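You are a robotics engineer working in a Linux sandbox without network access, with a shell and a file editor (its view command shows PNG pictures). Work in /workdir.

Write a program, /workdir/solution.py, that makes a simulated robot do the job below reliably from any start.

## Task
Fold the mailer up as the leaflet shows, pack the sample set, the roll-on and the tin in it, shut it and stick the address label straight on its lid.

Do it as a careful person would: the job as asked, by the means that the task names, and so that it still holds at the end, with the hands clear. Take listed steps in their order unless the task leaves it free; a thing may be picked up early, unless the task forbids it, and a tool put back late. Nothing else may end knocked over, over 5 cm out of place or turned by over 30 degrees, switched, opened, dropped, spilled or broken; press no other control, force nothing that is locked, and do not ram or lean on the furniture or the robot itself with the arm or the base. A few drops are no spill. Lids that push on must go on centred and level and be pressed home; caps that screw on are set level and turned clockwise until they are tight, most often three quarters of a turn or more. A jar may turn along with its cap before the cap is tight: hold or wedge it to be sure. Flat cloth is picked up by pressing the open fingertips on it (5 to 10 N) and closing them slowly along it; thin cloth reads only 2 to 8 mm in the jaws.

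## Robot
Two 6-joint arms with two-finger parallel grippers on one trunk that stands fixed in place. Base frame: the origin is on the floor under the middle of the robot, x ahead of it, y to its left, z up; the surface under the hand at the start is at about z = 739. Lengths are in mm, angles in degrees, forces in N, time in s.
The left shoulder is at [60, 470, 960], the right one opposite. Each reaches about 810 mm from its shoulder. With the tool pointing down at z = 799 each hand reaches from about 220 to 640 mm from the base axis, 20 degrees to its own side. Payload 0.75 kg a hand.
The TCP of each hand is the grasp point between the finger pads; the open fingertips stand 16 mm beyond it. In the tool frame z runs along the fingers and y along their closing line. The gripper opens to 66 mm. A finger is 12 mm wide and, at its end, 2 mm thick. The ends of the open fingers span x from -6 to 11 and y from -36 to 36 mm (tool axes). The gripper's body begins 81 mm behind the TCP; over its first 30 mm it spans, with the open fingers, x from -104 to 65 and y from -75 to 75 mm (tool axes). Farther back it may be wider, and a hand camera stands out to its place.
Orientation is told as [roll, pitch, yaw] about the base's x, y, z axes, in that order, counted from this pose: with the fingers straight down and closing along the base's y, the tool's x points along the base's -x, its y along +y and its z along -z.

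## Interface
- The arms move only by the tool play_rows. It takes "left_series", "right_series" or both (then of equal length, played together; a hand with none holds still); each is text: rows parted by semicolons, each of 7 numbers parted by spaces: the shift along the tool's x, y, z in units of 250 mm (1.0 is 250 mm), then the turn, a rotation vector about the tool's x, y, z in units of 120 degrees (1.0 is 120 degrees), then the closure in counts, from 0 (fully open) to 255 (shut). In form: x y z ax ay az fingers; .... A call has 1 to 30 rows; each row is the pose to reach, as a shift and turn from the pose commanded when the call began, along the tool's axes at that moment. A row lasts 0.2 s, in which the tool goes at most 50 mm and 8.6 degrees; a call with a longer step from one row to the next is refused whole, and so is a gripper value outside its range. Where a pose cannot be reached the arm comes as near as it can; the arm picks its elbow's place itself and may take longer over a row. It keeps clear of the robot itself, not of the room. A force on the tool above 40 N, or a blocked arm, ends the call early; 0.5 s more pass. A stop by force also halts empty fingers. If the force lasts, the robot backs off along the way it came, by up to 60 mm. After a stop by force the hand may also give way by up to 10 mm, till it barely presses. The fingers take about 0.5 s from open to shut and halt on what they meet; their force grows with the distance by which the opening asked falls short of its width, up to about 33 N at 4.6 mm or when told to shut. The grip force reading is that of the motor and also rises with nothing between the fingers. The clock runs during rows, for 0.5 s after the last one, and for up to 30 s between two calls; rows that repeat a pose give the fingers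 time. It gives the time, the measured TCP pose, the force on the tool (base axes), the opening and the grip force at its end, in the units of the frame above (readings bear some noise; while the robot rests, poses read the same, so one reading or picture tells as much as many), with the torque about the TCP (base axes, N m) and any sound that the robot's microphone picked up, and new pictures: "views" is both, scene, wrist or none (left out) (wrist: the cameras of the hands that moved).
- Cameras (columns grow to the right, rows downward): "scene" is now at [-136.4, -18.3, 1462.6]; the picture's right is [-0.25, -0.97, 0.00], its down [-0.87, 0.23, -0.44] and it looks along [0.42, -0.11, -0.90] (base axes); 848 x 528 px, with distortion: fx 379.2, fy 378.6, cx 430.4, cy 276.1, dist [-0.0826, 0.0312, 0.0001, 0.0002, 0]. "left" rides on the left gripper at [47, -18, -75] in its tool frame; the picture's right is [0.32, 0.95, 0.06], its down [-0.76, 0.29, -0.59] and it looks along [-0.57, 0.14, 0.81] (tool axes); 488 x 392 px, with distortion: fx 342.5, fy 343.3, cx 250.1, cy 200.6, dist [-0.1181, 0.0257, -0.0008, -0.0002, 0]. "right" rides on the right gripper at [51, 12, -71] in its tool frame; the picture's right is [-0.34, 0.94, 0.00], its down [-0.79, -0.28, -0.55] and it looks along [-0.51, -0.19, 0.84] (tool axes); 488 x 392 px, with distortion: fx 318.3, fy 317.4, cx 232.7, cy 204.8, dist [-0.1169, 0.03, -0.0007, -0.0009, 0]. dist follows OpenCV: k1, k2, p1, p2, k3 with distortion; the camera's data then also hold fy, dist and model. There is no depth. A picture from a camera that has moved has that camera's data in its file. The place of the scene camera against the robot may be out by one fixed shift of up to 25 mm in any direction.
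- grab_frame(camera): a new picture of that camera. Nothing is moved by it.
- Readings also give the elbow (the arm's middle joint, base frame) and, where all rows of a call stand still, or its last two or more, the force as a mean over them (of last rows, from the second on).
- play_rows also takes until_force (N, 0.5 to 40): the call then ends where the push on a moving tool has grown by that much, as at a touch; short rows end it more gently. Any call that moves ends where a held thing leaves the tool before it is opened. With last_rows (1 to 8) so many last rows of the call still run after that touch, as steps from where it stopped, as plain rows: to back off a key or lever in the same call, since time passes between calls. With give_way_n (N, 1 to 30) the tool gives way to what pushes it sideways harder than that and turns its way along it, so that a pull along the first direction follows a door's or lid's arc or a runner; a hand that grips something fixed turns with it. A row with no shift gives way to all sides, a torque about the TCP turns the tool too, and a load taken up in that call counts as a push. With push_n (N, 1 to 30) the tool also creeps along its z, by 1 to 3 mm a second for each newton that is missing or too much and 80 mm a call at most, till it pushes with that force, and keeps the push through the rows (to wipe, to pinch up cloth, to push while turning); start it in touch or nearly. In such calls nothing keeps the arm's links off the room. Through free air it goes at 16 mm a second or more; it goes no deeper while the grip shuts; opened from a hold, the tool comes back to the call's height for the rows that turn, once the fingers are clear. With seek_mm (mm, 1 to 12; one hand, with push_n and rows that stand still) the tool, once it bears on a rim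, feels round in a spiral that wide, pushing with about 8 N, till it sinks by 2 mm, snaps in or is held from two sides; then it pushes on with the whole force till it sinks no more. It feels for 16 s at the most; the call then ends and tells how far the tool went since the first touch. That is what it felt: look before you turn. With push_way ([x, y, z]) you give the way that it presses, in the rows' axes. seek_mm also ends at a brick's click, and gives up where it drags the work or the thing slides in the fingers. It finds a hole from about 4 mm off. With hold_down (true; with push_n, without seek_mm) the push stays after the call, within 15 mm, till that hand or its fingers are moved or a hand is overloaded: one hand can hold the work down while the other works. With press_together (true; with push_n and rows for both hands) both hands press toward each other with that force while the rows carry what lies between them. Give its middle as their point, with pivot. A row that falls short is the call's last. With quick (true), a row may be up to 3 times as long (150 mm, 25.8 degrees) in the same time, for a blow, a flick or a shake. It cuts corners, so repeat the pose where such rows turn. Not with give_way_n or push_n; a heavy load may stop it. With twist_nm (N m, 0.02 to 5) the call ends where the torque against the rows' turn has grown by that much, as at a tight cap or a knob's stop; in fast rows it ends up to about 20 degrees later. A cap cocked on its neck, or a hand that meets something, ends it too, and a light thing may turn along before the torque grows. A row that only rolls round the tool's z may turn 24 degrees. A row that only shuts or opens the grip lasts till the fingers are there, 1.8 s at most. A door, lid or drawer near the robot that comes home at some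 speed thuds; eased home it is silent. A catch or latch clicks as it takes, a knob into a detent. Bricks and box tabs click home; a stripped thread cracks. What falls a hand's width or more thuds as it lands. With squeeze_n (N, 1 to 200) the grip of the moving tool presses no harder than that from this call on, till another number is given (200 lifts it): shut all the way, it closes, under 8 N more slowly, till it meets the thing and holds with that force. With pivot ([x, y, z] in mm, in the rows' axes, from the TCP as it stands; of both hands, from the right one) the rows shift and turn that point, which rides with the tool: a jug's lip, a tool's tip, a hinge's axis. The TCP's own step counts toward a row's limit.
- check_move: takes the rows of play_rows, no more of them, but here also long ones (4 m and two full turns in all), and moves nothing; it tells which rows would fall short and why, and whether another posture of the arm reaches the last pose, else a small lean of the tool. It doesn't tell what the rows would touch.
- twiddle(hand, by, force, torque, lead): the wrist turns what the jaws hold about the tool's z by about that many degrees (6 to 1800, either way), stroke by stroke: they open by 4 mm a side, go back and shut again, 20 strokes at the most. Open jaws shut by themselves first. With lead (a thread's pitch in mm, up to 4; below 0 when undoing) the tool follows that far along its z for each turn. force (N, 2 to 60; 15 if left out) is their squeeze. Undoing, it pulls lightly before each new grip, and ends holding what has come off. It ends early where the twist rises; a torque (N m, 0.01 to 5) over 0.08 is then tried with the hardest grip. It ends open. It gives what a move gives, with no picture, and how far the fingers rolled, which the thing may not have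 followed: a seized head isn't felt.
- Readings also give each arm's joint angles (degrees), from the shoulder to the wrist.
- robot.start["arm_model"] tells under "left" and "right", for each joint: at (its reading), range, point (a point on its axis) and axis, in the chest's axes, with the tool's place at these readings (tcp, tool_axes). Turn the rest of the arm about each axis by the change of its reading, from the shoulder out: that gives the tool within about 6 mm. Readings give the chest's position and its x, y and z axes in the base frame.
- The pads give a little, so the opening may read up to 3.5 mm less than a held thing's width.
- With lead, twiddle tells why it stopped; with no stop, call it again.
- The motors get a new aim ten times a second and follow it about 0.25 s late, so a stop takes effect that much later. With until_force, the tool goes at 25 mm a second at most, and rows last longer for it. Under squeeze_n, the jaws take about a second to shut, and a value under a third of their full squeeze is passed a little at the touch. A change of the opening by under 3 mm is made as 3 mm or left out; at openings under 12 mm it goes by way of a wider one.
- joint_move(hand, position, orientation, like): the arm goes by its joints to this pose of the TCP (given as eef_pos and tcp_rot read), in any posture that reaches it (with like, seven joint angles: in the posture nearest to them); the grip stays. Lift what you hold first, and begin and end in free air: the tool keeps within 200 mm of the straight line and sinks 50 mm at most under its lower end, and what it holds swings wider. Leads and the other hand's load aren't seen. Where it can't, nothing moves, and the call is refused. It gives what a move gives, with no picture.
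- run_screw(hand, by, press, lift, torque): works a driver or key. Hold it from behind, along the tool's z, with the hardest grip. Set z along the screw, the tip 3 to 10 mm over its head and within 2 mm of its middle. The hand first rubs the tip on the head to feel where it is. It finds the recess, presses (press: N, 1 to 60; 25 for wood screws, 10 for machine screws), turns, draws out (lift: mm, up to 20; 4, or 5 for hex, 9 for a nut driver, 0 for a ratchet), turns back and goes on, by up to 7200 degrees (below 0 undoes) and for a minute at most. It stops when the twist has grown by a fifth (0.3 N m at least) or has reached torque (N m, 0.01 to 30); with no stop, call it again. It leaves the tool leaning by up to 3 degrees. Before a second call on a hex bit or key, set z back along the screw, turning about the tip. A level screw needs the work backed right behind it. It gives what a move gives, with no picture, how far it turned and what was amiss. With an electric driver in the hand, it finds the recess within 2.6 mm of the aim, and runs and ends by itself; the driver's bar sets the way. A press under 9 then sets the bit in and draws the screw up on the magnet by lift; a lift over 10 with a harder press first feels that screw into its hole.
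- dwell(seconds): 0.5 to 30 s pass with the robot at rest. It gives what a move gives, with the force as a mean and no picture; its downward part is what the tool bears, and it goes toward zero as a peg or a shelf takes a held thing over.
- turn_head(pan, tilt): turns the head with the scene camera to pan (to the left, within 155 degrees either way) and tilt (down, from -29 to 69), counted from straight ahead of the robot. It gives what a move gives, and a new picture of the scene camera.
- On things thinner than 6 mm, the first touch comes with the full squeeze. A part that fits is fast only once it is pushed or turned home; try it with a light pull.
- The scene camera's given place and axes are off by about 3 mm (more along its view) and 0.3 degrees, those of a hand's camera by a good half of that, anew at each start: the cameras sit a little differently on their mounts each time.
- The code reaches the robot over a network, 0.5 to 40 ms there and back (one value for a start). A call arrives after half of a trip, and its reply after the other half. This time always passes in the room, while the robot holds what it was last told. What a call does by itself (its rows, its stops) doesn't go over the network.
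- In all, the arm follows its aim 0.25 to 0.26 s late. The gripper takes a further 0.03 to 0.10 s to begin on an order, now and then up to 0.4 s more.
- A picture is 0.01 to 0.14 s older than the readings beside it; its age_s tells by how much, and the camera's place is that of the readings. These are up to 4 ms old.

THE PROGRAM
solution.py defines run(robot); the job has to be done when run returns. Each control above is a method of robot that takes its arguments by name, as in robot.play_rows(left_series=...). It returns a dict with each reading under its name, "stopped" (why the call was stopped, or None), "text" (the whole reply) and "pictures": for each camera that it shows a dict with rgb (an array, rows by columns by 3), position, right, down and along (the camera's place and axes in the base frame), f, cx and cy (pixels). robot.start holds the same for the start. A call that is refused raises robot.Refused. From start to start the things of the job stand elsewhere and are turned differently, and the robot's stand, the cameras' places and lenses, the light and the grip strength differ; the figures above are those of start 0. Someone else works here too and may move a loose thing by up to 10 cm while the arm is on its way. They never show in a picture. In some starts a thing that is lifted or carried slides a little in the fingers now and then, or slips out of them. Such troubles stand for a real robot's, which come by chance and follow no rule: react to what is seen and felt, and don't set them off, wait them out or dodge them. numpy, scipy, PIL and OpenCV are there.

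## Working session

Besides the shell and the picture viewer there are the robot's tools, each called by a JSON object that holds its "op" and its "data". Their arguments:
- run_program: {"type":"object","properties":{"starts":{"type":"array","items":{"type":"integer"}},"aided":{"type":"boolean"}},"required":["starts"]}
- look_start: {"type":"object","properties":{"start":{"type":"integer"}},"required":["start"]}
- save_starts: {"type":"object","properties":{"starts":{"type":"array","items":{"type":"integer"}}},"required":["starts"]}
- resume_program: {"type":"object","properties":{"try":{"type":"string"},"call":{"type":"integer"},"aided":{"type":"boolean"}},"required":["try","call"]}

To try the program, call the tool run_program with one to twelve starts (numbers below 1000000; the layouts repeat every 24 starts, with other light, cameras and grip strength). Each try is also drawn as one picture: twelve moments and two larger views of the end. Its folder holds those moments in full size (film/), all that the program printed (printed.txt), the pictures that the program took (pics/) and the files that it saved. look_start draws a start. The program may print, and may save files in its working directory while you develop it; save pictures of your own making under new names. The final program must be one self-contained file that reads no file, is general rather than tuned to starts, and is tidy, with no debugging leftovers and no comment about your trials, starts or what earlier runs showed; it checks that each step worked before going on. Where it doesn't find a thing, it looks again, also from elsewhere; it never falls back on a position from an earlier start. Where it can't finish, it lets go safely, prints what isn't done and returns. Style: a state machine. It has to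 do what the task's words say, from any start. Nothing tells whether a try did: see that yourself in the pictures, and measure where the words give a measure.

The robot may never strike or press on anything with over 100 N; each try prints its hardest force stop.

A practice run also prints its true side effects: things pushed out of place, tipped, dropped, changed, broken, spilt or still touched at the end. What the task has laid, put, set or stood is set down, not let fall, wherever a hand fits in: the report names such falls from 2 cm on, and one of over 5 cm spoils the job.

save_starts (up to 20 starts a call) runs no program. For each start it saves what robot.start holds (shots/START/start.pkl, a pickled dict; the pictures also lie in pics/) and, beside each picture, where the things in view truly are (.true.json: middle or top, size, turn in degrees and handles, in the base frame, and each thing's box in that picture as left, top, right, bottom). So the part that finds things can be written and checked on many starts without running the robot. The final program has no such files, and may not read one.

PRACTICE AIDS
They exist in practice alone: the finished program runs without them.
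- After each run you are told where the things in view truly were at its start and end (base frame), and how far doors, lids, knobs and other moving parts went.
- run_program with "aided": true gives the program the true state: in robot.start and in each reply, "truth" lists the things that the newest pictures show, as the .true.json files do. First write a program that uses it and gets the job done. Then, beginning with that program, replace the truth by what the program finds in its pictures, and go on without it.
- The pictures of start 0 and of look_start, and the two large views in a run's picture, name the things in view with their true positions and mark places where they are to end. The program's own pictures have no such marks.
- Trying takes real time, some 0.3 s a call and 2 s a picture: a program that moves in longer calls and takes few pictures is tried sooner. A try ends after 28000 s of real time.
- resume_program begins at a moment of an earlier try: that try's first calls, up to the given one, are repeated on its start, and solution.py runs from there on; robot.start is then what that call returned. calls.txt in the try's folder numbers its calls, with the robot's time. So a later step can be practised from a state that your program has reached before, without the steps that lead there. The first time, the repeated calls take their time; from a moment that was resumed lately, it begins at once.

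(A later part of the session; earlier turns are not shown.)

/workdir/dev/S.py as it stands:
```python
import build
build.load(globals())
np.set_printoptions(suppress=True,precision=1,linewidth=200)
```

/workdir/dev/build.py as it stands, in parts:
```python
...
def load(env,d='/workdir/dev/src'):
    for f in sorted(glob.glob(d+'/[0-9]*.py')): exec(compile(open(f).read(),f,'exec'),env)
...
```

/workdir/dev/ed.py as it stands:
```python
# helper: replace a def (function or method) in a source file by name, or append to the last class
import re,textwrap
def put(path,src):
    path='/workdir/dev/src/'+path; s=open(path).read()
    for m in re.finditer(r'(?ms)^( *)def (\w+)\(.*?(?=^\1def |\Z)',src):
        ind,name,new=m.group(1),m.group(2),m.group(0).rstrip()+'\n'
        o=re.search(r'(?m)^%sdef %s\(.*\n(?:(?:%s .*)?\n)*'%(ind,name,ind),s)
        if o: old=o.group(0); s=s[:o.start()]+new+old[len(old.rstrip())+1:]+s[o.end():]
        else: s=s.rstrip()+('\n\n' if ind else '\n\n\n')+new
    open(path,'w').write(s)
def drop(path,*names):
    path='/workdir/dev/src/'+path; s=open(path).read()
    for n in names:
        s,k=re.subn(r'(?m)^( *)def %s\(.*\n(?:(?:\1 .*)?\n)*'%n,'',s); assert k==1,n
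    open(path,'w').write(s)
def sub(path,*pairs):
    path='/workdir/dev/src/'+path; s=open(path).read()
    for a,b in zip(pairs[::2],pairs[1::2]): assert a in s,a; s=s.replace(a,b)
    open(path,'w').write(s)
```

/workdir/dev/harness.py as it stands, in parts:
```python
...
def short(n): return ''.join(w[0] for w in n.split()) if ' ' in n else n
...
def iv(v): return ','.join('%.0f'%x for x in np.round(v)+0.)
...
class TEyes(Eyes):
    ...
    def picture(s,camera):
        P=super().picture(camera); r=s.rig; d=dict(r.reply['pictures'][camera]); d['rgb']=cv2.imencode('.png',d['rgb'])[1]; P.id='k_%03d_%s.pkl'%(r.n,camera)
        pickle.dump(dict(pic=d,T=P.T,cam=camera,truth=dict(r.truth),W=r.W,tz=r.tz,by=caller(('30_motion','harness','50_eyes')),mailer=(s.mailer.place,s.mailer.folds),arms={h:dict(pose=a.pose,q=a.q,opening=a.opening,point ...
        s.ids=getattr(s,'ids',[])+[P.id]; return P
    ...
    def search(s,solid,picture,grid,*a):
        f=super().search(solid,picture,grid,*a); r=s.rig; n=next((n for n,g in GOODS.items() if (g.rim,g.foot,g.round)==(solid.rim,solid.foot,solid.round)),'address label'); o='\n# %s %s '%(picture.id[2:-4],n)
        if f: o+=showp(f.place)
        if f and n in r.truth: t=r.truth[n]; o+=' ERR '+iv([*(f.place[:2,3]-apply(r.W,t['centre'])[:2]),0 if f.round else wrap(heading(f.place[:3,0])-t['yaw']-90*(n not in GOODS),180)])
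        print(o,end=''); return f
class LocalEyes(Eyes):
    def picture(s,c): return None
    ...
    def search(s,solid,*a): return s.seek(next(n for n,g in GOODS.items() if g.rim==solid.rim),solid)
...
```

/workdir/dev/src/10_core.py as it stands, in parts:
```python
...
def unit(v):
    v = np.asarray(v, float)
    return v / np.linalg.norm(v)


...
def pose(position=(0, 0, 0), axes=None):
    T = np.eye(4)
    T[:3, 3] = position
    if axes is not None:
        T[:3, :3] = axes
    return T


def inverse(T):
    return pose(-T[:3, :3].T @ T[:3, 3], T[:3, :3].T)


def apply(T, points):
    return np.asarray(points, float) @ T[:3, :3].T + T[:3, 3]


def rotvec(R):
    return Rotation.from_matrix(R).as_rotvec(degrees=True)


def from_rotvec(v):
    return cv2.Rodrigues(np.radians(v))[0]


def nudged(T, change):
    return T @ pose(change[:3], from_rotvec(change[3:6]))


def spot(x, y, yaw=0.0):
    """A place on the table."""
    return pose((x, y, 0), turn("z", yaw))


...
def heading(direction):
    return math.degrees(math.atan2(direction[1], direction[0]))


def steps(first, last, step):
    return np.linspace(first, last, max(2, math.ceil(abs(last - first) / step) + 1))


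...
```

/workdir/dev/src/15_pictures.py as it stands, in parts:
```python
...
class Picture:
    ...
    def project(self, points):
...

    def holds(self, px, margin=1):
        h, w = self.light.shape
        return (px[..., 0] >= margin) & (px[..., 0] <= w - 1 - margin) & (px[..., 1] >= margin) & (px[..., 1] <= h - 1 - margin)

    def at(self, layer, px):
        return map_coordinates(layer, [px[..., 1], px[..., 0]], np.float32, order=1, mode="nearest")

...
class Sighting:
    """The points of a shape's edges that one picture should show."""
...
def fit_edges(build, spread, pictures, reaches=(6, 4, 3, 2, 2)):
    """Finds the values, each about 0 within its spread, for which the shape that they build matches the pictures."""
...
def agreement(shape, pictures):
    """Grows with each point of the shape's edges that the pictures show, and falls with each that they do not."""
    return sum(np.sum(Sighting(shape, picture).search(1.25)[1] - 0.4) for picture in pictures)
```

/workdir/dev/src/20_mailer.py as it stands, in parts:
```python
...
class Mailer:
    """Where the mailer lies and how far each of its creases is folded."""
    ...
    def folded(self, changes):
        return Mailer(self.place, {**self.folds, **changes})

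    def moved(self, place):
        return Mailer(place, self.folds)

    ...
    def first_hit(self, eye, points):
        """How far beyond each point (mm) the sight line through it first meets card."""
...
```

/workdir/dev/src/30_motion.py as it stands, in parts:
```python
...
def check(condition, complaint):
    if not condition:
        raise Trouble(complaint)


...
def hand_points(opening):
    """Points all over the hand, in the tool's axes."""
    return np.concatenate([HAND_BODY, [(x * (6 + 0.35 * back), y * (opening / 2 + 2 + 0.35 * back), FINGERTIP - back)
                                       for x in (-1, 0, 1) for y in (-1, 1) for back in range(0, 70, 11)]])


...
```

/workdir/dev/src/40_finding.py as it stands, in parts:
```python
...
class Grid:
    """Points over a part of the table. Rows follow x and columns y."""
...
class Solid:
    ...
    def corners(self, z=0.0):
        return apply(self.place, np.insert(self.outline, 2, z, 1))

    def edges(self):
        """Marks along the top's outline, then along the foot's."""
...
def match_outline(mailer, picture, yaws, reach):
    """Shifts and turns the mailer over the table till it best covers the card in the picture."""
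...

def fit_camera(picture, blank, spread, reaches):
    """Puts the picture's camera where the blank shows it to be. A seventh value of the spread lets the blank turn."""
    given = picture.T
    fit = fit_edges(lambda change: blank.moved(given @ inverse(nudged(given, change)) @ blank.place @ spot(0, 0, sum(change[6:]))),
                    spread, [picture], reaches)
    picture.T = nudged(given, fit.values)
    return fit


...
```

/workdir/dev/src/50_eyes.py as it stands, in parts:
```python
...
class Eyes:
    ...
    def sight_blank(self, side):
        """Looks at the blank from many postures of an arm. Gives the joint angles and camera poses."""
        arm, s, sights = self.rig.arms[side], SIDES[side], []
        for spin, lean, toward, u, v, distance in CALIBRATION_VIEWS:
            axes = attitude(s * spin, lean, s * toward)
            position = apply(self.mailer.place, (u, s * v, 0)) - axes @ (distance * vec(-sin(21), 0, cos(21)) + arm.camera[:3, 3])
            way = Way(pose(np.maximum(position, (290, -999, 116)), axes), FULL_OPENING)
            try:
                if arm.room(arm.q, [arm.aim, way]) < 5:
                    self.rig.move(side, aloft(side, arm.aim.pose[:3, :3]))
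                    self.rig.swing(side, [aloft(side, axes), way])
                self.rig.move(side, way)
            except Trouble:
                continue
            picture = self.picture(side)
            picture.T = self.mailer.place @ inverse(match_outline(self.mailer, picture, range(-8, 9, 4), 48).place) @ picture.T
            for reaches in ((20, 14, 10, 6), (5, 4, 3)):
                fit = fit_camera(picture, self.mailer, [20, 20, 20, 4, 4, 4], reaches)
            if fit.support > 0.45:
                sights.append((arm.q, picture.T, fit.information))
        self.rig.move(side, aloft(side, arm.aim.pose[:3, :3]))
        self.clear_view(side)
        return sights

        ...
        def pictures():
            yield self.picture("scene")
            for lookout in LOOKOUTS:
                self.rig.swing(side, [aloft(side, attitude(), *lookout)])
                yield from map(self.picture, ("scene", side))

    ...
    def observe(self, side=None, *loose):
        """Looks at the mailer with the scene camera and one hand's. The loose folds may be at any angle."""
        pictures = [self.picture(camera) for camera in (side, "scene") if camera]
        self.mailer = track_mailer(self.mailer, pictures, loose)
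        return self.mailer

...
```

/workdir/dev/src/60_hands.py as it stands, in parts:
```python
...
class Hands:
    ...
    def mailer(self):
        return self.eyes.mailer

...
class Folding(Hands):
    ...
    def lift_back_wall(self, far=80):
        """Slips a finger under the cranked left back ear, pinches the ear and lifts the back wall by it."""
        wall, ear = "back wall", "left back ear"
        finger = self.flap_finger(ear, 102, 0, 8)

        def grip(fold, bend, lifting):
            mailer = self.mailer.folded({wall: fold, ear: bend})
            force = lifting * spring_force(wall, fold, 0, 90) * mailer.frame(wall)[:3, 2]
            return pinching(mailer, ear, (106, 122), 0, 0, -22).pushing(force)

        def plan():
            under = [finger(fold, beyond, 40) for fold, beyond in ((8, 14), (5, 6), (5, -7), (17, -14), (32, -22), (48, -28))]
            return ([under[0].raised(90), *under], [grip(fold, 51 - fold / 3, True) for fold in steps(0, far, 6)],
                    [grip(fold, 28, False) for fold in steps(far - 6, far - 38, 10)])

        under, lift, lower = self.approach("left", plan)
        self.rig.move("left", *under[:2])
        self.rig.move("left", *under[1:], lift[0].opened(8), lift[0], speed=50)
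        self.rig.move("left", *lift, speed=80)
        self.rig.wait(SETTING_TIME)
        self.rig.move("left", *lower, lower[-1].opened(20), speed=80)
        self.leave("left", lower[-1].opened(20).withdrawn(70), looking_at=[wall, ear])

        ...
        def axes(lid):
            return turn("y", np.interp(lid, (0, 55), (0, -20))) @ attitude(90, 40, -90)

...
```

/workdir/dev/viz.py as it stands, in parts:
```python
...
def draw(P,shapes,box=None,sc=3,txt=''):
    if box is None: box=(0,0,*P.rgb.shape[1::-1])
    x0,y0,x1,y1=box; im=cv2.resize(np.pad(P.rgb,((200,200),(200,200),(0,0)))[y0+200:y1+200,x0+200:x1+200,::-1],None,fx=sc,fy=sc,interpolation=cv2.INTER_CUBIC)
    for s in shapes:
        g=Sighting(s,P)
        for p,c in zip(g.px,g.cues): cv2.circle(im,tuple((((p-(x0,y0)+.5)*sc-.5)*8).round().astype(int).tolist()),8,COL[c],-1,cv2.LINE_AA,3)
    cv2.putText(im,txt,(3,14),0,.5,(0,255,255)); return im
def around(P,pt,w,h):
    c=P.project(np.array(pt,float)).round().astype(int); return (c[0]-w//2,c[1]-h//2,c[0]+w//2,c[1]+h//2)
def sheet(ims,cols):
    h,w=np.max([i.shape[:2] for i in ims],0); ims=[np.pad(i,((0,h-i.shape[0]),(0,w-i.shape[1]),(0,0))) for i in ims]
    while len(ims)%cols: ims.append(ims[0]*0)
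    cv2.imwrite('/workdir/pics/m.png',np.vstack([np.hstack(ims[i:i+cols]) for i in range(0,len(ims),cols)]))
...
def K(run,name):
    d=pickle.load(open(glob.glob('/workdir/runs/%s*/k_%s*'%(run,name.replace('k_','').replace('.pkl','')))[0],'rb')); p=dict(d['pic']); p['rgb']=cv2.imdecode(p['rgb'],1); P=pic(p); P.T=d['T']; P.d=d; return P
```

View /workdir/pics/m.png

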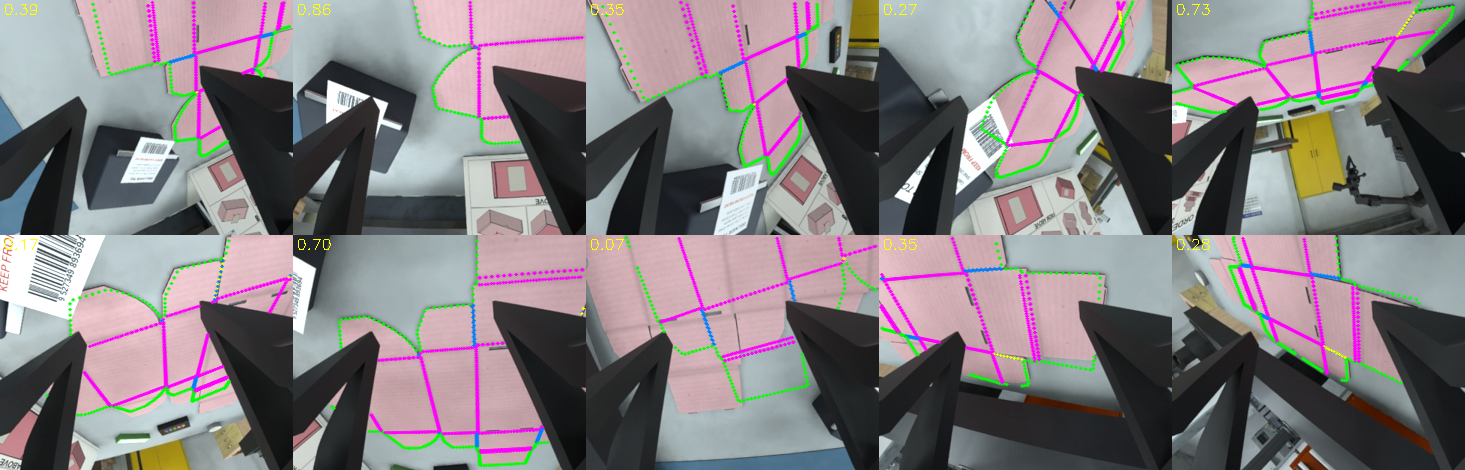

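```bash
cd /workdir/dev; cat > e_.py <<'E'
from ed import *
sub('15_pictures.py','''    def holds(self''','''    def rays(self, px):
        """The sight lines through these pixels, in the camera's axes."""
        return np.insert(cv2.undistortPoints(np.float64(px)[:, None], self.K, self.dist)[:, 0], 2, 1, 1)

    def holds(self''')
sub('40_finding.py','''def fit_camera(''','''def aim_camera(picture, blank):
    """Turns and shifts the picture's camera till the card that it shows lies roughly on the blank."""
    grid, given = Grid((-200, -700), (900, 700), 3), picture.T
    cover = grid.cover(blank.corners())
    outside = grid.step * (cv2.distanceTransform(1 - cover, cv2.DIST_L2, 5) - cv2.distanceTransform(cover, cv2.DIST_L2, 5))
    px = 8 * np.argwhere(picture.blocked[::8, ::8] == 0)[:, ::-1]
    px = px[picture.rays(px) @ given[2, :3] < -0.35]
    rays, sense = picture.rays(px), 2 * picture.at(picture.card, px) - 1

    def misfits(change):
        T = nudged(given, change)
        down = -np.minimum(rays @ T[2, :3], -0.05)
        points = T[:2, 3] + rays @ T[:2, :3].T * (T[2, 3] / down)[:, None]
        misses = np.maximum(sense * map_coordinates(outside, ((points - grid.low) / grid.step).T, float, 1, "nearest"), 0)
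        return np.r_[misses * down, change / (3, 3, 3, 1, 1, 1)]

    change = np.zeros(6)
    for scale in (15, 5):
        change = least_squares(misfits, change, loss="cauchy", f_scale=scale, x_scale=(4, 4, 4, 1, 1, 1), max_nfev=40).x
    picture.T = nudged(given, change)


def fit_camera(''')
E
python3 e_.py; cat > t22.py <<'E'
from viz import *
import os,sys,time
rng=np.random.default_rng(0)
for run in sorted(glob.glob('../runs/05[48]_*')):
  for side in SIDES:
    o=[]; t=time.time()
    for f in sorted(glob.glob(run+'/k_0[0-7]*_%s.pkl'%side)):
        P=K(run[8:],os.path.basename(f)); M=Mailer(*P.d['mailer']); T0=P.T
        P.T=P.T@pose((0,0,-100))@pose(axes=from_rotvec(unit(rng.normal(size=3))*float(sys.argv[1])))@pose((0,0,100))
        aim_camera(P,M)
        for reaches in ((14, 10, 6), (5, 4, 3)): fit = fit_camera(P, M, [20, 20, 20, 4, 4, 4], reaches)
        o.append(fit.support)
    print(run[8:],side[0],'%.0fdeg'%gap(T0,P.T)[1],' '.join('%2.0f'%(100*x) for x in o),'%.0fs'%(time.time()-t))
E
python3 t22.py 0 > o1 & python3 t22.py 5 > o2; wait; paste o1 <(cut -d' ' -f4- o2)
```

```text
054_start0 l 1deg 10  0 13 21 77  9 14 68 74 82 75 7s	16  0 12  5 78  6 13 68 74 82 75 6s
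054_start0 r 3deg 26 15 77 78 24 70 73 72 66 72 4s	26 14 77 79 15 70 73 72 66 72 4s
054_start2 l 4deg 80 79 16 87  9 71 77 82 3s	80 11 12 87 10 72 77 82 3s
054_start2 r 2deg 19 14 80  5 16 73 72 70 67 71 67 4s	 0 14 79  7 73 73 72 69 29 71 67 4s
054_start7 l 3deg 21  0 81 29 80 70 64 71 54 71 72 5s	18 41 81 82 80 70 65 71 66 71 71 5s
054_start7 r 4deg 27  4 81 19  9 83  8 74 76 12 83 6s	80  6 81 10 81  9 10 73 77 26 83 5s
054_start9 l 1deg  6  0 72  8 66 73  6 62 63 21 68 5s	 4  0 72  7 66 17  7 63 63 19 68 6s
054_start9 r 3deg  4  9 83 84 77 77 74 74 63 68 4s	 8  7 83 84 77 78 74 74 63  7 5s
058_start1 l 2deg 73 37 76 17 69 72 69 69 64 67 70 4s	72 36 76 17 69 72 69 69 64 67 70 4s
058_start1 r 2deg 20  0 12  7 81 77 68 71 62 75 4s	14 24 83 18 81 77 68 71 63 75 4s
058_start3 l 3deg 19 23  9  7 18 76 60 75 73 71 5s	15 78 10 80 17 76 60 74 73 71 5s
058_start3 r 4deg 24 31 73  9 79 78 73 69 71 77 4s	24 23 73 16 79 78 73 69 71 12 4s
058_start4 l 4deg 58 17 64  6 13 64 65 64 67 68 63 4s	58 16 22 67 59 64 66 64 67 68 63 5s
058_start4 r 7deg 17  9 73 10 76 72 73 68 73 36 4s	19 70 73 11  7 72 73 68 73 37 5s
058_start5 l 2deg 75  0 76 73 68 67 63 63 62 62 61 5s	75  0 76 72 68 67 63 63 62 10 61 5s
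058_start5 r 1deg  9  0 13 20  9  7  6  0 69 67 4s	14 16  8 11  6  8  0  2 69 67 3s
058_start6 l 4deg 19 15  8 83 77  7 69 70 77 72 4s	15 82  9 19 77 20 69 70 25 71 4s
058_start6 r 2deg 74 23 77 29 73  3  0  8 66 14 4s	74  0 77 75 73 19  5  0 66 32 5s
058_start8 l 1deg 27 72 80 14 69 76 70 74 68 69 67 5s	23 72 81 31 69 21 69 74 68 69 67 6s
058_start8 r 3deg 17  0 85 85 78 81 76 74 66 75 5s	17  0 85 85 78 81 76 74 66 75 3s
```

```bash
cd /workdir/dev; cat > t23.py <<'E'
from viz import *
import os
ims=[]
for run,side in (('058_start5','right'),('054_start0','left')):
  for f in sorted(glob.glob('../runs/%s/k_*_%s.pkl'%(run,side)))[:4]:
    P=K(run,os.path.basename(f)); M=Mailer(*P.d['mailer']); T0=P.T
    aim_camera(P,M); print((P.T-T0)[:3,3].round(),rotvec(T0[:3,:3].T@P.T[:3,:3]).round(1))
    P.rgb=P.rgb.copy(); P.rgb[P.card]=P.rgb[P.card]*(1,.6,.6); P.rgb[P.blocked>0]=0
    ims.append(draw(P,[M],sc=.6))
sheet(ims,4)
E
python3 t23.py
```

```text
[  49.   -5. -243.] [-73.6  -2.6   1.7]
[ 178.    4. -217.] [-21.2   0.   -0. ]
[ 119.   31. -170.] [-0.  0.  0.]
[  -0.  174. -158.] [ 0. -0. -0.]
[ 129.  -17. -247.] [ -0.1 -59.1  20.1]
[  48.   52. -213.] [-24.8   0.3  -0.2]
[  79.  -80. -159.] [ 14.4 -22.9   3.2]
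[  -8. -160. -166.] [-0.3 -0.3 -0.1]
```

View /workdir/pics/m.png

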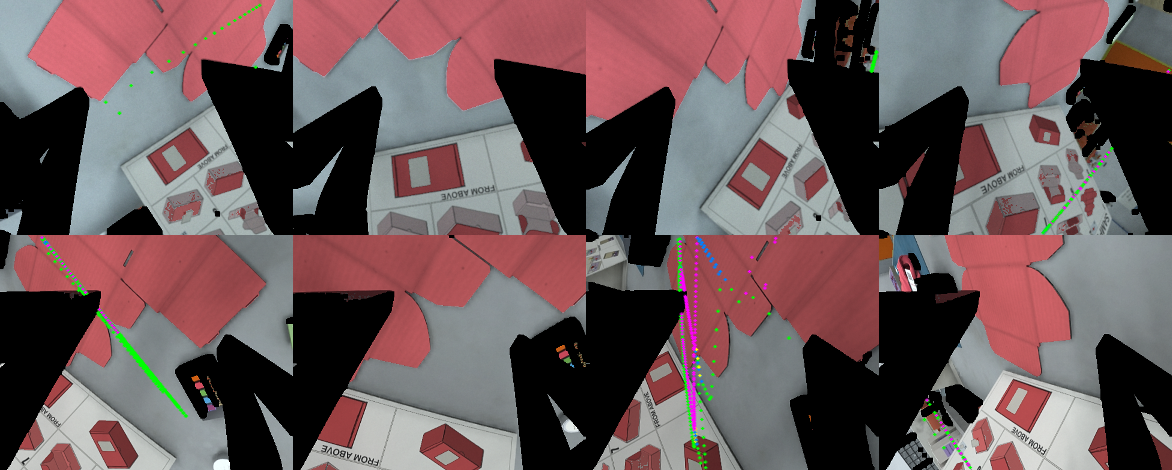

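```bash
cd /workdir/dev; cat > e_.py <<'E'
from ed import *
put('40_finding.py','''
def aim_camera(picture, blank):
    """Turns a hand's camera about the wrist till the card that its picture shows lies roughly on the blank."""
    grid, wrist = Grid((-200, -700), (900, 700), 3), pose((0, 0, -100))
    cover = grid.cover(blank.corners())
    px = 10 * np.argwhere(picture.blocked[::10, ::10] == 0)[:, ::-1]
    px = px[picture.rays(px) @ picture.T[2, :3] < -0.35]
    rays, votes = picture.rays(px), 2 * picture.at(picture.card, px) - 1

    def overlap(T):
        points = T[:2, 3] - rays @ T[:2, :3].T * (T[2, 3] / (rays @ T[2, :3]))[:, None]
        return votes @ map_coordinates(cover, ((points - grid.low) / grid.step).T, order=0)

    turns = itertools.product(steps(-10, 10, 1.25), steps(-10, 10, 1.25), steps(-9, 9, 3))
    picture.T = max((picture.T @ wrist @ pose(axes=from_rotvec(swing)) @ inverse(wrist) for swing in turns), key=overlap)
''')
E
python3 e_.py; sed -i 's/((14, 10, 6), (5, 4, 3))/((20, 14, 10, 6), (5, 4, 3))/' t22.py; python3 t22.py 0 > o1 & python3 t22.py 4 > o2; wait; paste o1 <(cut -d' ' -f4- o2)
```

```text
054_start0 l 1deg 76 70 80 84 78 85 76 68 74 81 75 4s	75 69 80 84 78 85 76 68 74 82 75 4s
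054_start0 r 3deg 68 79 77 79 10 70 73 72 66 72 4s	68 79 77 79 13 70 73 72 66 72 4s
054_start2 l 4deg 80 79 88 87 72 72 77 82 3s	80 79 88 87 72 72 77 82 3s
054_start2 r 2deg 69 83 79 77 73 73 72 69 67 71 68 4s	69 83 80 77 73 73 72 69 67 71 68 4s
054_start7 l 3deg 78 81 81 81 80 71 65 71 66 71 72 4s	78 81 81 81 80 71 64 71 65 70 71 4s
054_start7 r 4deg 80 71 81 89 81 83 81 74 76 77 83 4s	80 72 82 89 81 83 81 74 76 77 83 4s
054_start9 l 1deg 73 64 72 86 66 74 68 63 63 63 68 4s	73 64 72 86 66 73 69 63 63 63 68 4s
054_start9 r 3deg 77 87 83 84 77 78 74 74 63 68 3s	77 87 83 84 77 77 74 74 63 68 4s
058_start1 l 2deg 72 75 76 74 69 72 69 69 64 67 70 4s	72 76 76 74 69 72 70 69 64 67 70 4s
058_start1 r 2deg 76 76 83 80 81 77 68 71 63 75 4s	76 76 83 80 81 77 68 71 63 75 3s
058_start3 l 3deg 78 78 86 80 79 76 60 75 21 71 3s	78 78 86 80 80 76 60 75 73 71 3s
058_start3 r 4deg 70 74 73 78 79 78 73 69 72 77 4s	71 74 73 78 79 78 73 69 71 77 3s
058_start4 l 4deg 59 62 64 67 60 64 66 64 66 68 63 4s	59 62 64 67 60 64 65 64 66 68 63 4s
058_start4 r 3deg 68 70 73 68 75 72 73 68 73 78 4s	68 70 73 68 75 72 73 68 73 78 4s
058_start5 l 2deg 75 74 76 72 68 67 63 63 62 62 61 4s	75 74 76 73 68 67 63 63 62 62 62 4s
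058_start5 r 1deg 71 71 75 82 70 82 79 34 69 67 3s	71 72 74 82 70 82 79  8 69 67 3s
058_start6 l 4deg 78 82 86 83 77 71 69 71 77 72 3s	78 83 86 83 77 74 69 71 77 72 3s
058_start6 r 7deg 74 86 77 75 73 75 13 16 66 72 3s	74 86 76 75 73 75 70 15 66 72 3s
058_start8 l 1deg 74 72 81 77 69 76 69 74 68 69 67 4s	74 72 81 77 69 76 70 74 68 69 67 4s
058_start8 r 3deg 81 87 85 85 78 81 76 74 66 75 3s	81 87 85 85 78 81 76 74 66 75 3s
```

```bash
cd /workdir/dev; cat > e_.py <<'E'
from ed import *
sub('50_eyes.py','''            way = Way(pose(np.maximum(position, (290, -999, 116)), axes), FULL_OPENING)
''','''            least_height = LABEL.height + 45 - (hand_points(FULL_OPENING) @ axes[2]).min()
            way = Way(pose(np.maximum(position, (290, -999, least_height)), axes), FULL_OPENING)
''','''            picture.T = self.mailer.place @ inverse(match_outline(self.mailer, picture, range(-8, 9, 4), 48).place) @ picture.T
''','''            aim_camera(picture, self.mailer)
''')
E
python3 e_.py; grep -a -h ' ERR ' ../runs/058_start[13458]/out.txt | grep -a -v '^# [0-9]*_' | wc -l;  grep -a ' ERR [-0-9,]* [a-z]' ../runs/058_start[13458]/out.txt | grep -a -v '^# [0-9]*_' | sed 's/.*058_start//; s/\/out.txt//' | grep -a -v 'ERR [-0-9,]* lbe-[0-9]*$' | cut -c1-150; grep -a '^# [0-9]*_' ../runs/058_start4/out.txt | tr '\n' ' '
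```

```text
151
1:# 214 fold_front_wall:246 (404 41 y2) fw:87 lfe:-12 rfe:-12 ERR 1,0,-1 rfe+7
1:# 282 roll_side:370 (393 -0 y-2) lbe:12 rwt:31 riw:13 rfe:95 rbe:103 ERR 0,-1,0 rwt+59 riw+77 rbe-13
1:# 290 raise_side:339 (429 16 y5) lbe:7 rwt:13 riw:1 ERR -33,-12,-10 rwt+18 riw+12ROLL_RIGHT_SIDE: the mailer is no longer as it was
3:# 237 fold_front_wall:246 (405 42 y3) fw:87 lfe:-11 rfe:-11 ERR 0,1,0 rfe+13
3:# 281 twist:313 (404 39 y2) rfe:86 ERR 1,1,-1 rfe-86
3:# 297 raise_side:349 (402 44 y1) row:80 riw:1 ERR 0,0,0 riw+52
3:# 305 roll_side:370 (393 1 y-3) lbe:14 rwt:27 riw:13 rbe:103 ERR 0,0,0 lbe-6 rwt+63 riw+78 rbe-13
3:# 313 raise_side:339 (427 17 y5) lbe:8 riw:1 ERR -31,-10,-9 lbe+6 riw+11ROLL_RIGHT_SIDE: the mailer is no longer as it was
4:# 258 twist:313 (399 44 y1) rfe:86 ERR 0,0,-1 rfe-87
4:# 274 raise_side:349 (402 47 y1) row:82 riw:1 ERR 0,-1,0 riw+44
4:# 282 roll_side:370 (381 -3 y-5) lbe:14 rwt:100 riw:11 ERR 1,-1,0 lbe-7 rwt-10 riw+79
4:# 292 roll_side:136 (391 -8 y0) lbe:9 ERR 0,-1,0 lbe+5
4:# 297 hold_front_wall:435 (392 -8 y0) rwt:82 riw:97 ERR 0,-1,0 rwt+19 riw-85
4:# 342 raise_side:349 (394 -15 y0) low:82 liw:1 ERR -1,-1,0 liw+68
4:# 348 roll_side:370 (393 -15 y0) lwt:98 liw:65 ERR 0,0,0 lwt-8 liw+25
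4:# 361 slide_held:135 (372 -5 y0) liw:97 ERR 10,0,0 liw-33
4:# 364 pack:167 (377 -3 y2) lwt:82 ERR 0,-1,0 lwt+15
5:# 228 fold_front_wall:246 (405 40 y4) fw:87 lfe:-12 rfe:-12 ERR 0,0,0 rfe+14
5:# 288 raise_side:349 (400 83 y1) row:80 riw:1 ERR -1,0,0 riw+50
5:# 296 roll_side:370 (390 2 y-4) lbe:16 rwt:27 riw:10 rfe:101 rbe:109 ERR 0,0,0 lbe-7 rwt+63 riw+80 rfe-11 rbe-19
5:# 304 raise_side:339 (426 16 y5) lbe:9 riw:1 ERR -24,-8,-7 lbe+7 riw+9ROLL_RIGHT_SIDE: the mailer is no longer as it was
8:# 214 fold_front_wall:246 (401 43 y2) fw:87 lfe:-12 rfe:-12 ERR 0,0,0 fw-33 lfe+37 rfe+11
8:# 297 roll_side:370 (392 1 y-4) lbe:16 rwt:28 riw:13 rbe:99 ERR 0,1,0 lbe-8 rwt+62 riw+77 rbe-9
8:# 305 raise_side:339 (429 17 y5) lbe:9 riw:1 ERR -32,-10,-9 lbe+7 riw+12ROLL_RIGHT_SIDE: the mailer is no longer as it was
# 084_scene sample set (563 227 y11) ERR 1,-9,-1 # 085_scene roll-on (439 205 y-68) ERR -1,-1,0 # 086_scene tin (276 222 y0) ERR -1,-1,0 # 087_scene address label (458 -390 y27) ERR 1,-1,0 # 092_left roll-on (440 204 y-68) ERR 0,-1,0 # 101_left roll-on (576 126 y-55) ERR 0,-1,0 # 106_left tin (278 222 y0) ERR 1,-2,0 # 115_left tin (277 283 y0) ERR 1,-1,0 # 368_left tin (276 283 y0) ERR -1,-1,0 # 387_left sample set (562 236 y12) ERR 0,0,0 # 408_scene roll-on (507 240 y-55) ERR -2,-1,0 # 412_left roll-on (511 237 y-56) ERR 2,-3,-1 
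```

```bash
cd /workdir/dev; cat >> viz.py <<'E'
def observations(run):
    out=[]
    with open(glob.glob('/workdir/runs/%s*/obs.pkl'%run)[0],'rb') as g:
        while True:
            try: out.append(dict(pickle.load(g),run=run))
            except EOFError: return out
def OB(run,n):
    o=next(o for o in observations(run) if o['n']==n); return load_obs(o)
def load_obs(o):
    prior=Mailer(*o['prior']); T=Mailer(*o['true']); T=Mailer(spot(*T.place[:2,3],heading(T.place[:3,0])),{n:T.folds[n] if n in o['fresh'] else prior.folds[n] for n in PANELS})
    return [K(o['run'],i) for i in o['ids']],prior,T,o
def view(P,M,txt='',w=400):
    if P.d['cam']=='scene': return draw(P,[M],around(P,apply(M.place,(20,0,50)),240,192),w/240,txt)
    return draw(P,[M],sc=w/488,txt=txt)
E
cat > t24.py <<'E'
from viz import *
ims=[]
for run,n,name in (('058_start3',281,'right front ear'),('058_start8',214,'front wall'),('058_start4',274,'right inner wall')):
    Ps,prior,T,o=OB(run,n)
    for P in Ps: ims.append(view(P,T)); print(name,P.d['cam'],' '.join('%d:%.0f'%(a,agreement(T.folded({name:a}),[P])-agreement(T,[P])) for a in (*range(-12,110,12),round(T.folds[name])-3,round(T.folds[name])+3)))
sheet(ims[::2]+ims[1::2],3)
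E
python3 t24.py
```

```text
right front ear right -12:-25 0:-14 12:-19 24:-21 36:-10 48:-10 60:-7 72:-10 84:-10 96:-7 108:-10 83:-12 89:-4
right front ear scene -12:-17 0:-10 12:-17 24:-19 36:-5 48:-4 60:-1 72:-1 84:-1 96:-2 108:-5 83:-1 89:3
front wall right -12:-21 0:-21 12:-21 24:-19 36:-13 48:-12 60:-12 72:-13 84:-9 96:-12 108:-19 84:-9 90:-11
front wall scene -12:-59 0:-58 12:-56 24:-56 36:-70 48:-60 60:-44 72:-39 84:20 96:-25 108:-41 84:20 90:-16
right inner wall right -12:-0 0:0 12:0 24:0 36:25 48:23 60:5 72:4 84:7 96:8 108:6 -2:-0 4:0
right inner wall scene -12:-0 0:-0 12:-0 24:13 36:10 48:8 60:6 72:3 84:20 96:24 108:18 -2:0 4:-0
```

View /workdir/pics/m.png

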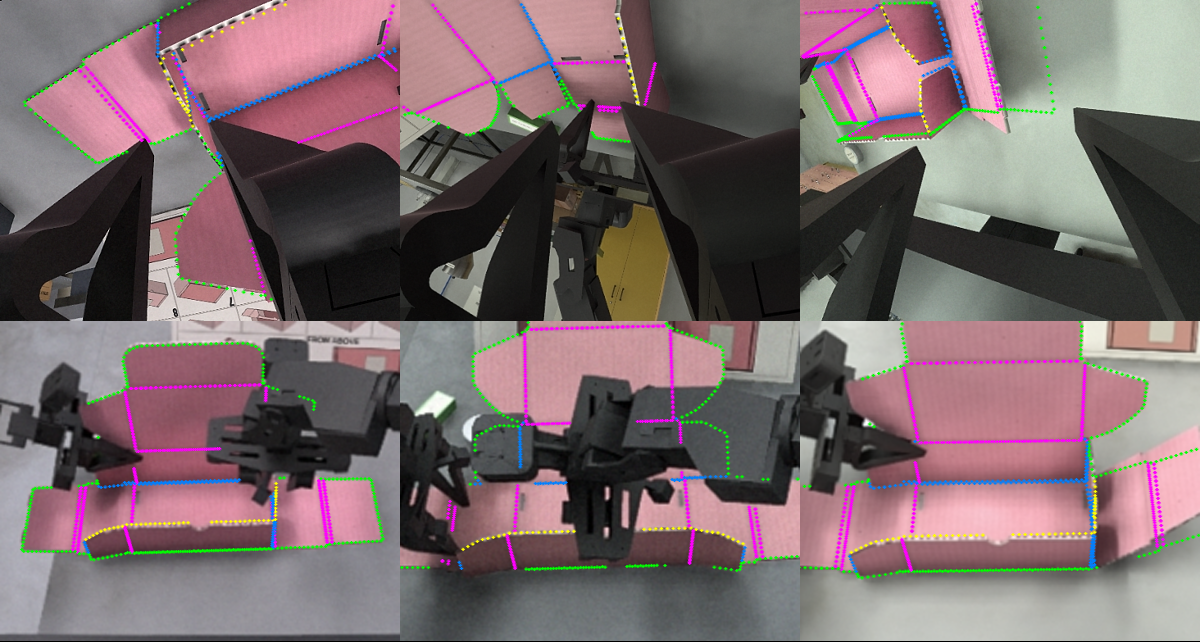

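```bash
cd /workdir/dev; cat > e_.py <<'E'
from ed import *
put('15_pictures.py','''
def agreement(shape, pictures, slack):
    """Grows with each point of the shape's edges that the pictures show within the slack (mm), and falls with each other one."""
    def reach(picture):
        return max(1.25, round(slack * picture.K[0, 0] / np.linalg.norm(picture.eye - shape.place[:3, 3]) * 4) / 4)

    return sum(np.sum(Sighting(shape, picture).search(reach(picture))[1] - 0.4) for picture in pictures)
''')
put('40_finding.py','''
def coverage(mailer, picture):
    """Grows with the card in the picture that the mailer covers, and falls with all else that it covers."""
    step = max(2, round(6 * picture.K[0, 0] / np.linalg.norm(picture.eye - mailer.place[:3, 3])))
    px = step * np.argwhere(picture.blocked[::step, ::step] == 0)[:, ::-1]
    outline = picture.project(mailer.edges()[0])
    px = px[np.all((px > outline.min(0)) & (px < outline.max(0)), 1)]
    covered = np.isfinite(mailer.first_hit(picture.eye, apply(picture.T, picture.rays(px)))) if len(px) else []
    return np.sum(2 * picture.at(picture.card, px[covered]) - 1)

def likeness(mailer, pictures, slack):
    return agreement(mailer, pictures, slack) + 0.2 * sum(coverage(mailer, picture) for picture in pictures)

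def fit_mailer(mailer, pictures, loose=(), reaches=(6, 4, 3, 2, 2)):
    """Fits the mailer's place, its front and back wall and the loose folds to the pictures."""
    names = list({"front wall": 0, "back wall": 0, "lid": 0, **dict.fromkeys(loose)})

    def build(change):
        return mailer.moved(mailer.place @ spot(*change[:3])).folded({name: mailer.folds[name] + more for name, more in zip(names, change[3:])})

    return fit_edges(build, [8, 8, 4] + [6 if name in loose else 1.5 for name in names], pictures, reaches)

def sweep_fold(mailer, pictures, name):
    """The mailer with this fold at the angle that the pictures bear out best."""
    def score(angle, slack):
        return likeness(mailer.folded({name: angle}), pictures, slack) - min(4, 0.15 * abs(angle - mailer.folds[name]))

    def refined(angle):
        return angle + fit_edges(lambda change: mailer.folded({name: angle + change[0]}), [4], pictures, (4, 2)).values[0]

    angles = np.arange(-20 if "ear" in name else 0, 121, 4)
    scores = np.pad([score(angle, 2.2) for angle in angles], 1, constant_values=-np.inf)
    peaks = np.flatnonzero((scores[1:-1] >= scores[:-2]) & (scores[1:-1] >= scores[2:]))
    candidates = [mailer.folds[name], *angles[peaks[np.argsort(-scores[peaks + 1])[:3]]]]
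    return mailer.folded({name: max(map(refined, candidates), key=lambda angle: score(angle, 1.5))})

def track_mailer(mailer, pictures, loose):
    """The fit of the mailer to the pictures, the last of which is the scene camera's. The loose folds may be at any angle."""
    def settled(guess):
        fit = fit_mailer(guess, pictures)
        guess = fit.shape
        for name in loose:
            guess = sweep_fold(guess, pictures, name)
        return fit_mailer(guess, pictures, loose, (3, 2, 2)) if loose else fit

    fit = settled(mailer)
    elsewhere = match_outline(fit.shape, pictures[-1], range(-45, 46, 3), 160)
    if np.any(np.greater(gap(elsewhere.place, fit.shape.place), (6, 4))):
        fit = max(fit, settled(fit_mailer(mailer.moved(elsewhere.place), pictures[-1:]).shape), key=lambda fit: likeness(fit.shape, pictures, 1.5))
    return fit
''')
sub('50_eyes.py','''        self.mailer = track_mailer(self.mailer, pictures, loose)
''','''        fit = track_mailer(self.mailer, pictures, loose)
        check(fit.support > 0.25, "the mailer is not recognised")
        self.mailer = fit.shape
''')
E
python3 e_.py; cat > t25.py <<'E'
# tracker evaluation: t25.py glob [only-loose]
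from viz import *
from harness import short,iv
import sys,time
sup=[];tt=[];n=0
for run in sorted(sum((glob.glob('../runs/'+g) for g in sys.argv[1].split(',')),[])):
  try: O=observations(run[8:])
  except IndexError: continue
  for o in O:
    if not o['true'] or o['true'][0][2,2]<.99 or o['true'][0][2,3]>8 or len(sys.argv)>2 and not eval(sys.argv[2]): continue
    Ps,prior,T,o=load_obs(o); t=time.time(); f=track_mailer(prior,Ps,o['loose']); M=f.shape; tt.append(time.time()-t); sup.append(f.support); d=inverse(T.place)@M.place
    bad=['%s %.0f>%.0f(%.0f)'%(short(n),prior.folds[n],M.folds[n],T.folds[n]) for n in {*o['loose'],'front wall','back wall','lid'} if n in o['fresh'] and abs(M.folds[n]-T.folds[n])>4]
    if bad or np.abs(d[:2,3]).max()>2.6 or abs(heading(d[:3,0]))>1.5 or f.support<.45: print(run[9:].replace('_start','/'),o['n'],o['by'],iv([*d[:2,3],heading(d[:3,0])]),'s%.2f'%f.support,*bad,flush=True)
print(len(sup),'support',np.percentile(sup,(0,5,50)).round(2),'time',np.percentile(tt,(50,100)).round(1))
E
python3 t25.py '054*,058*1' > o1 & python3 t25.py '058*[3-8]' > o2; wait; cat o1 o2
```

```text
54/0 183 lift_back_wall:199 0,0,0 s0.70 lbe 18>21(26)
54/0 349 raise_side:341 2,0,0 s0.65 riw 74>70(74)
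54/9 201 crank:176 0,0,0 s0.72 liw 1>12(7)
54/9 469 raise_side:337 0,0,-1 s0.43
58/1 274 raise_side:349 1,-1,-1 s0.61 riw 30>8(1)
152 support [0.4 0.5 0.7] time [0.3 3.9]
58/3 182 lift_back_wall:200 0,1,0 s0.66 lbe 15>33(28)
58/4 196 lift_front_wall:225 0,-1,0 s0.45
58/4 274 raise_side:349 0,0,0 s0.62 riw 30>30(1)
58/4 342 raise_side:349 0,-1,0 s0.62 liw 30>24(1)
58/8 159 lift_back_wall:200 1,1,0 s0.68 lbe 18>20(27)
58/8 289 raise_side:349 0,0,0 s0.63 riw 30>25(1)
127 support [0.5 0.5 0.7] time [0.4 3.6]
```

```bash
cd /workdir/dev; ls ../runs/058_start4 | grep 'k_\(3[6-9]\|4[0-2]\|5[3-9]\)' | tr '\n' ' '; cat > t26.py <<'E'
from viz import *
import os
fs=[os.path.basename(f) for f in sorted(glob.glob('../runs/058_start4/k_*'))]
sel=[f for f in fs if (365<int(f[2:5])<424 or int(f[2:5])>532) and 'scene' not in f]
ims=[]
for f in sel:
    P=K('058_start4',f)
    if 'look_closely' in P.d['by']: continue
    ims.append(draw(P,[],sc=.75,txt=f[2:-4]+' '+P.d['by']))
sheet(ims,3)
E
python3 t26.py
```

```text
k_361_scene.pkl k_364_scene.pkl k_368_left.pkl k_380_left.pkl k_381_scene.pkl k_383_scene.pkl k_387_left.pkl k_398_left.pkl k_399_scene.pkl k_401_scene.pkl k_408_scene.pkl k_412_left.pkl k_422_left.pkl k_423_scene.pkl k_532_scene.pkl k_536_right.pkl k_539_right.pkl k_544_right.pkl k_549_right.pkl k_550_scene.pkl k_552_left.pkl k_564_left.pkl k_565_scene.pkl 
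```

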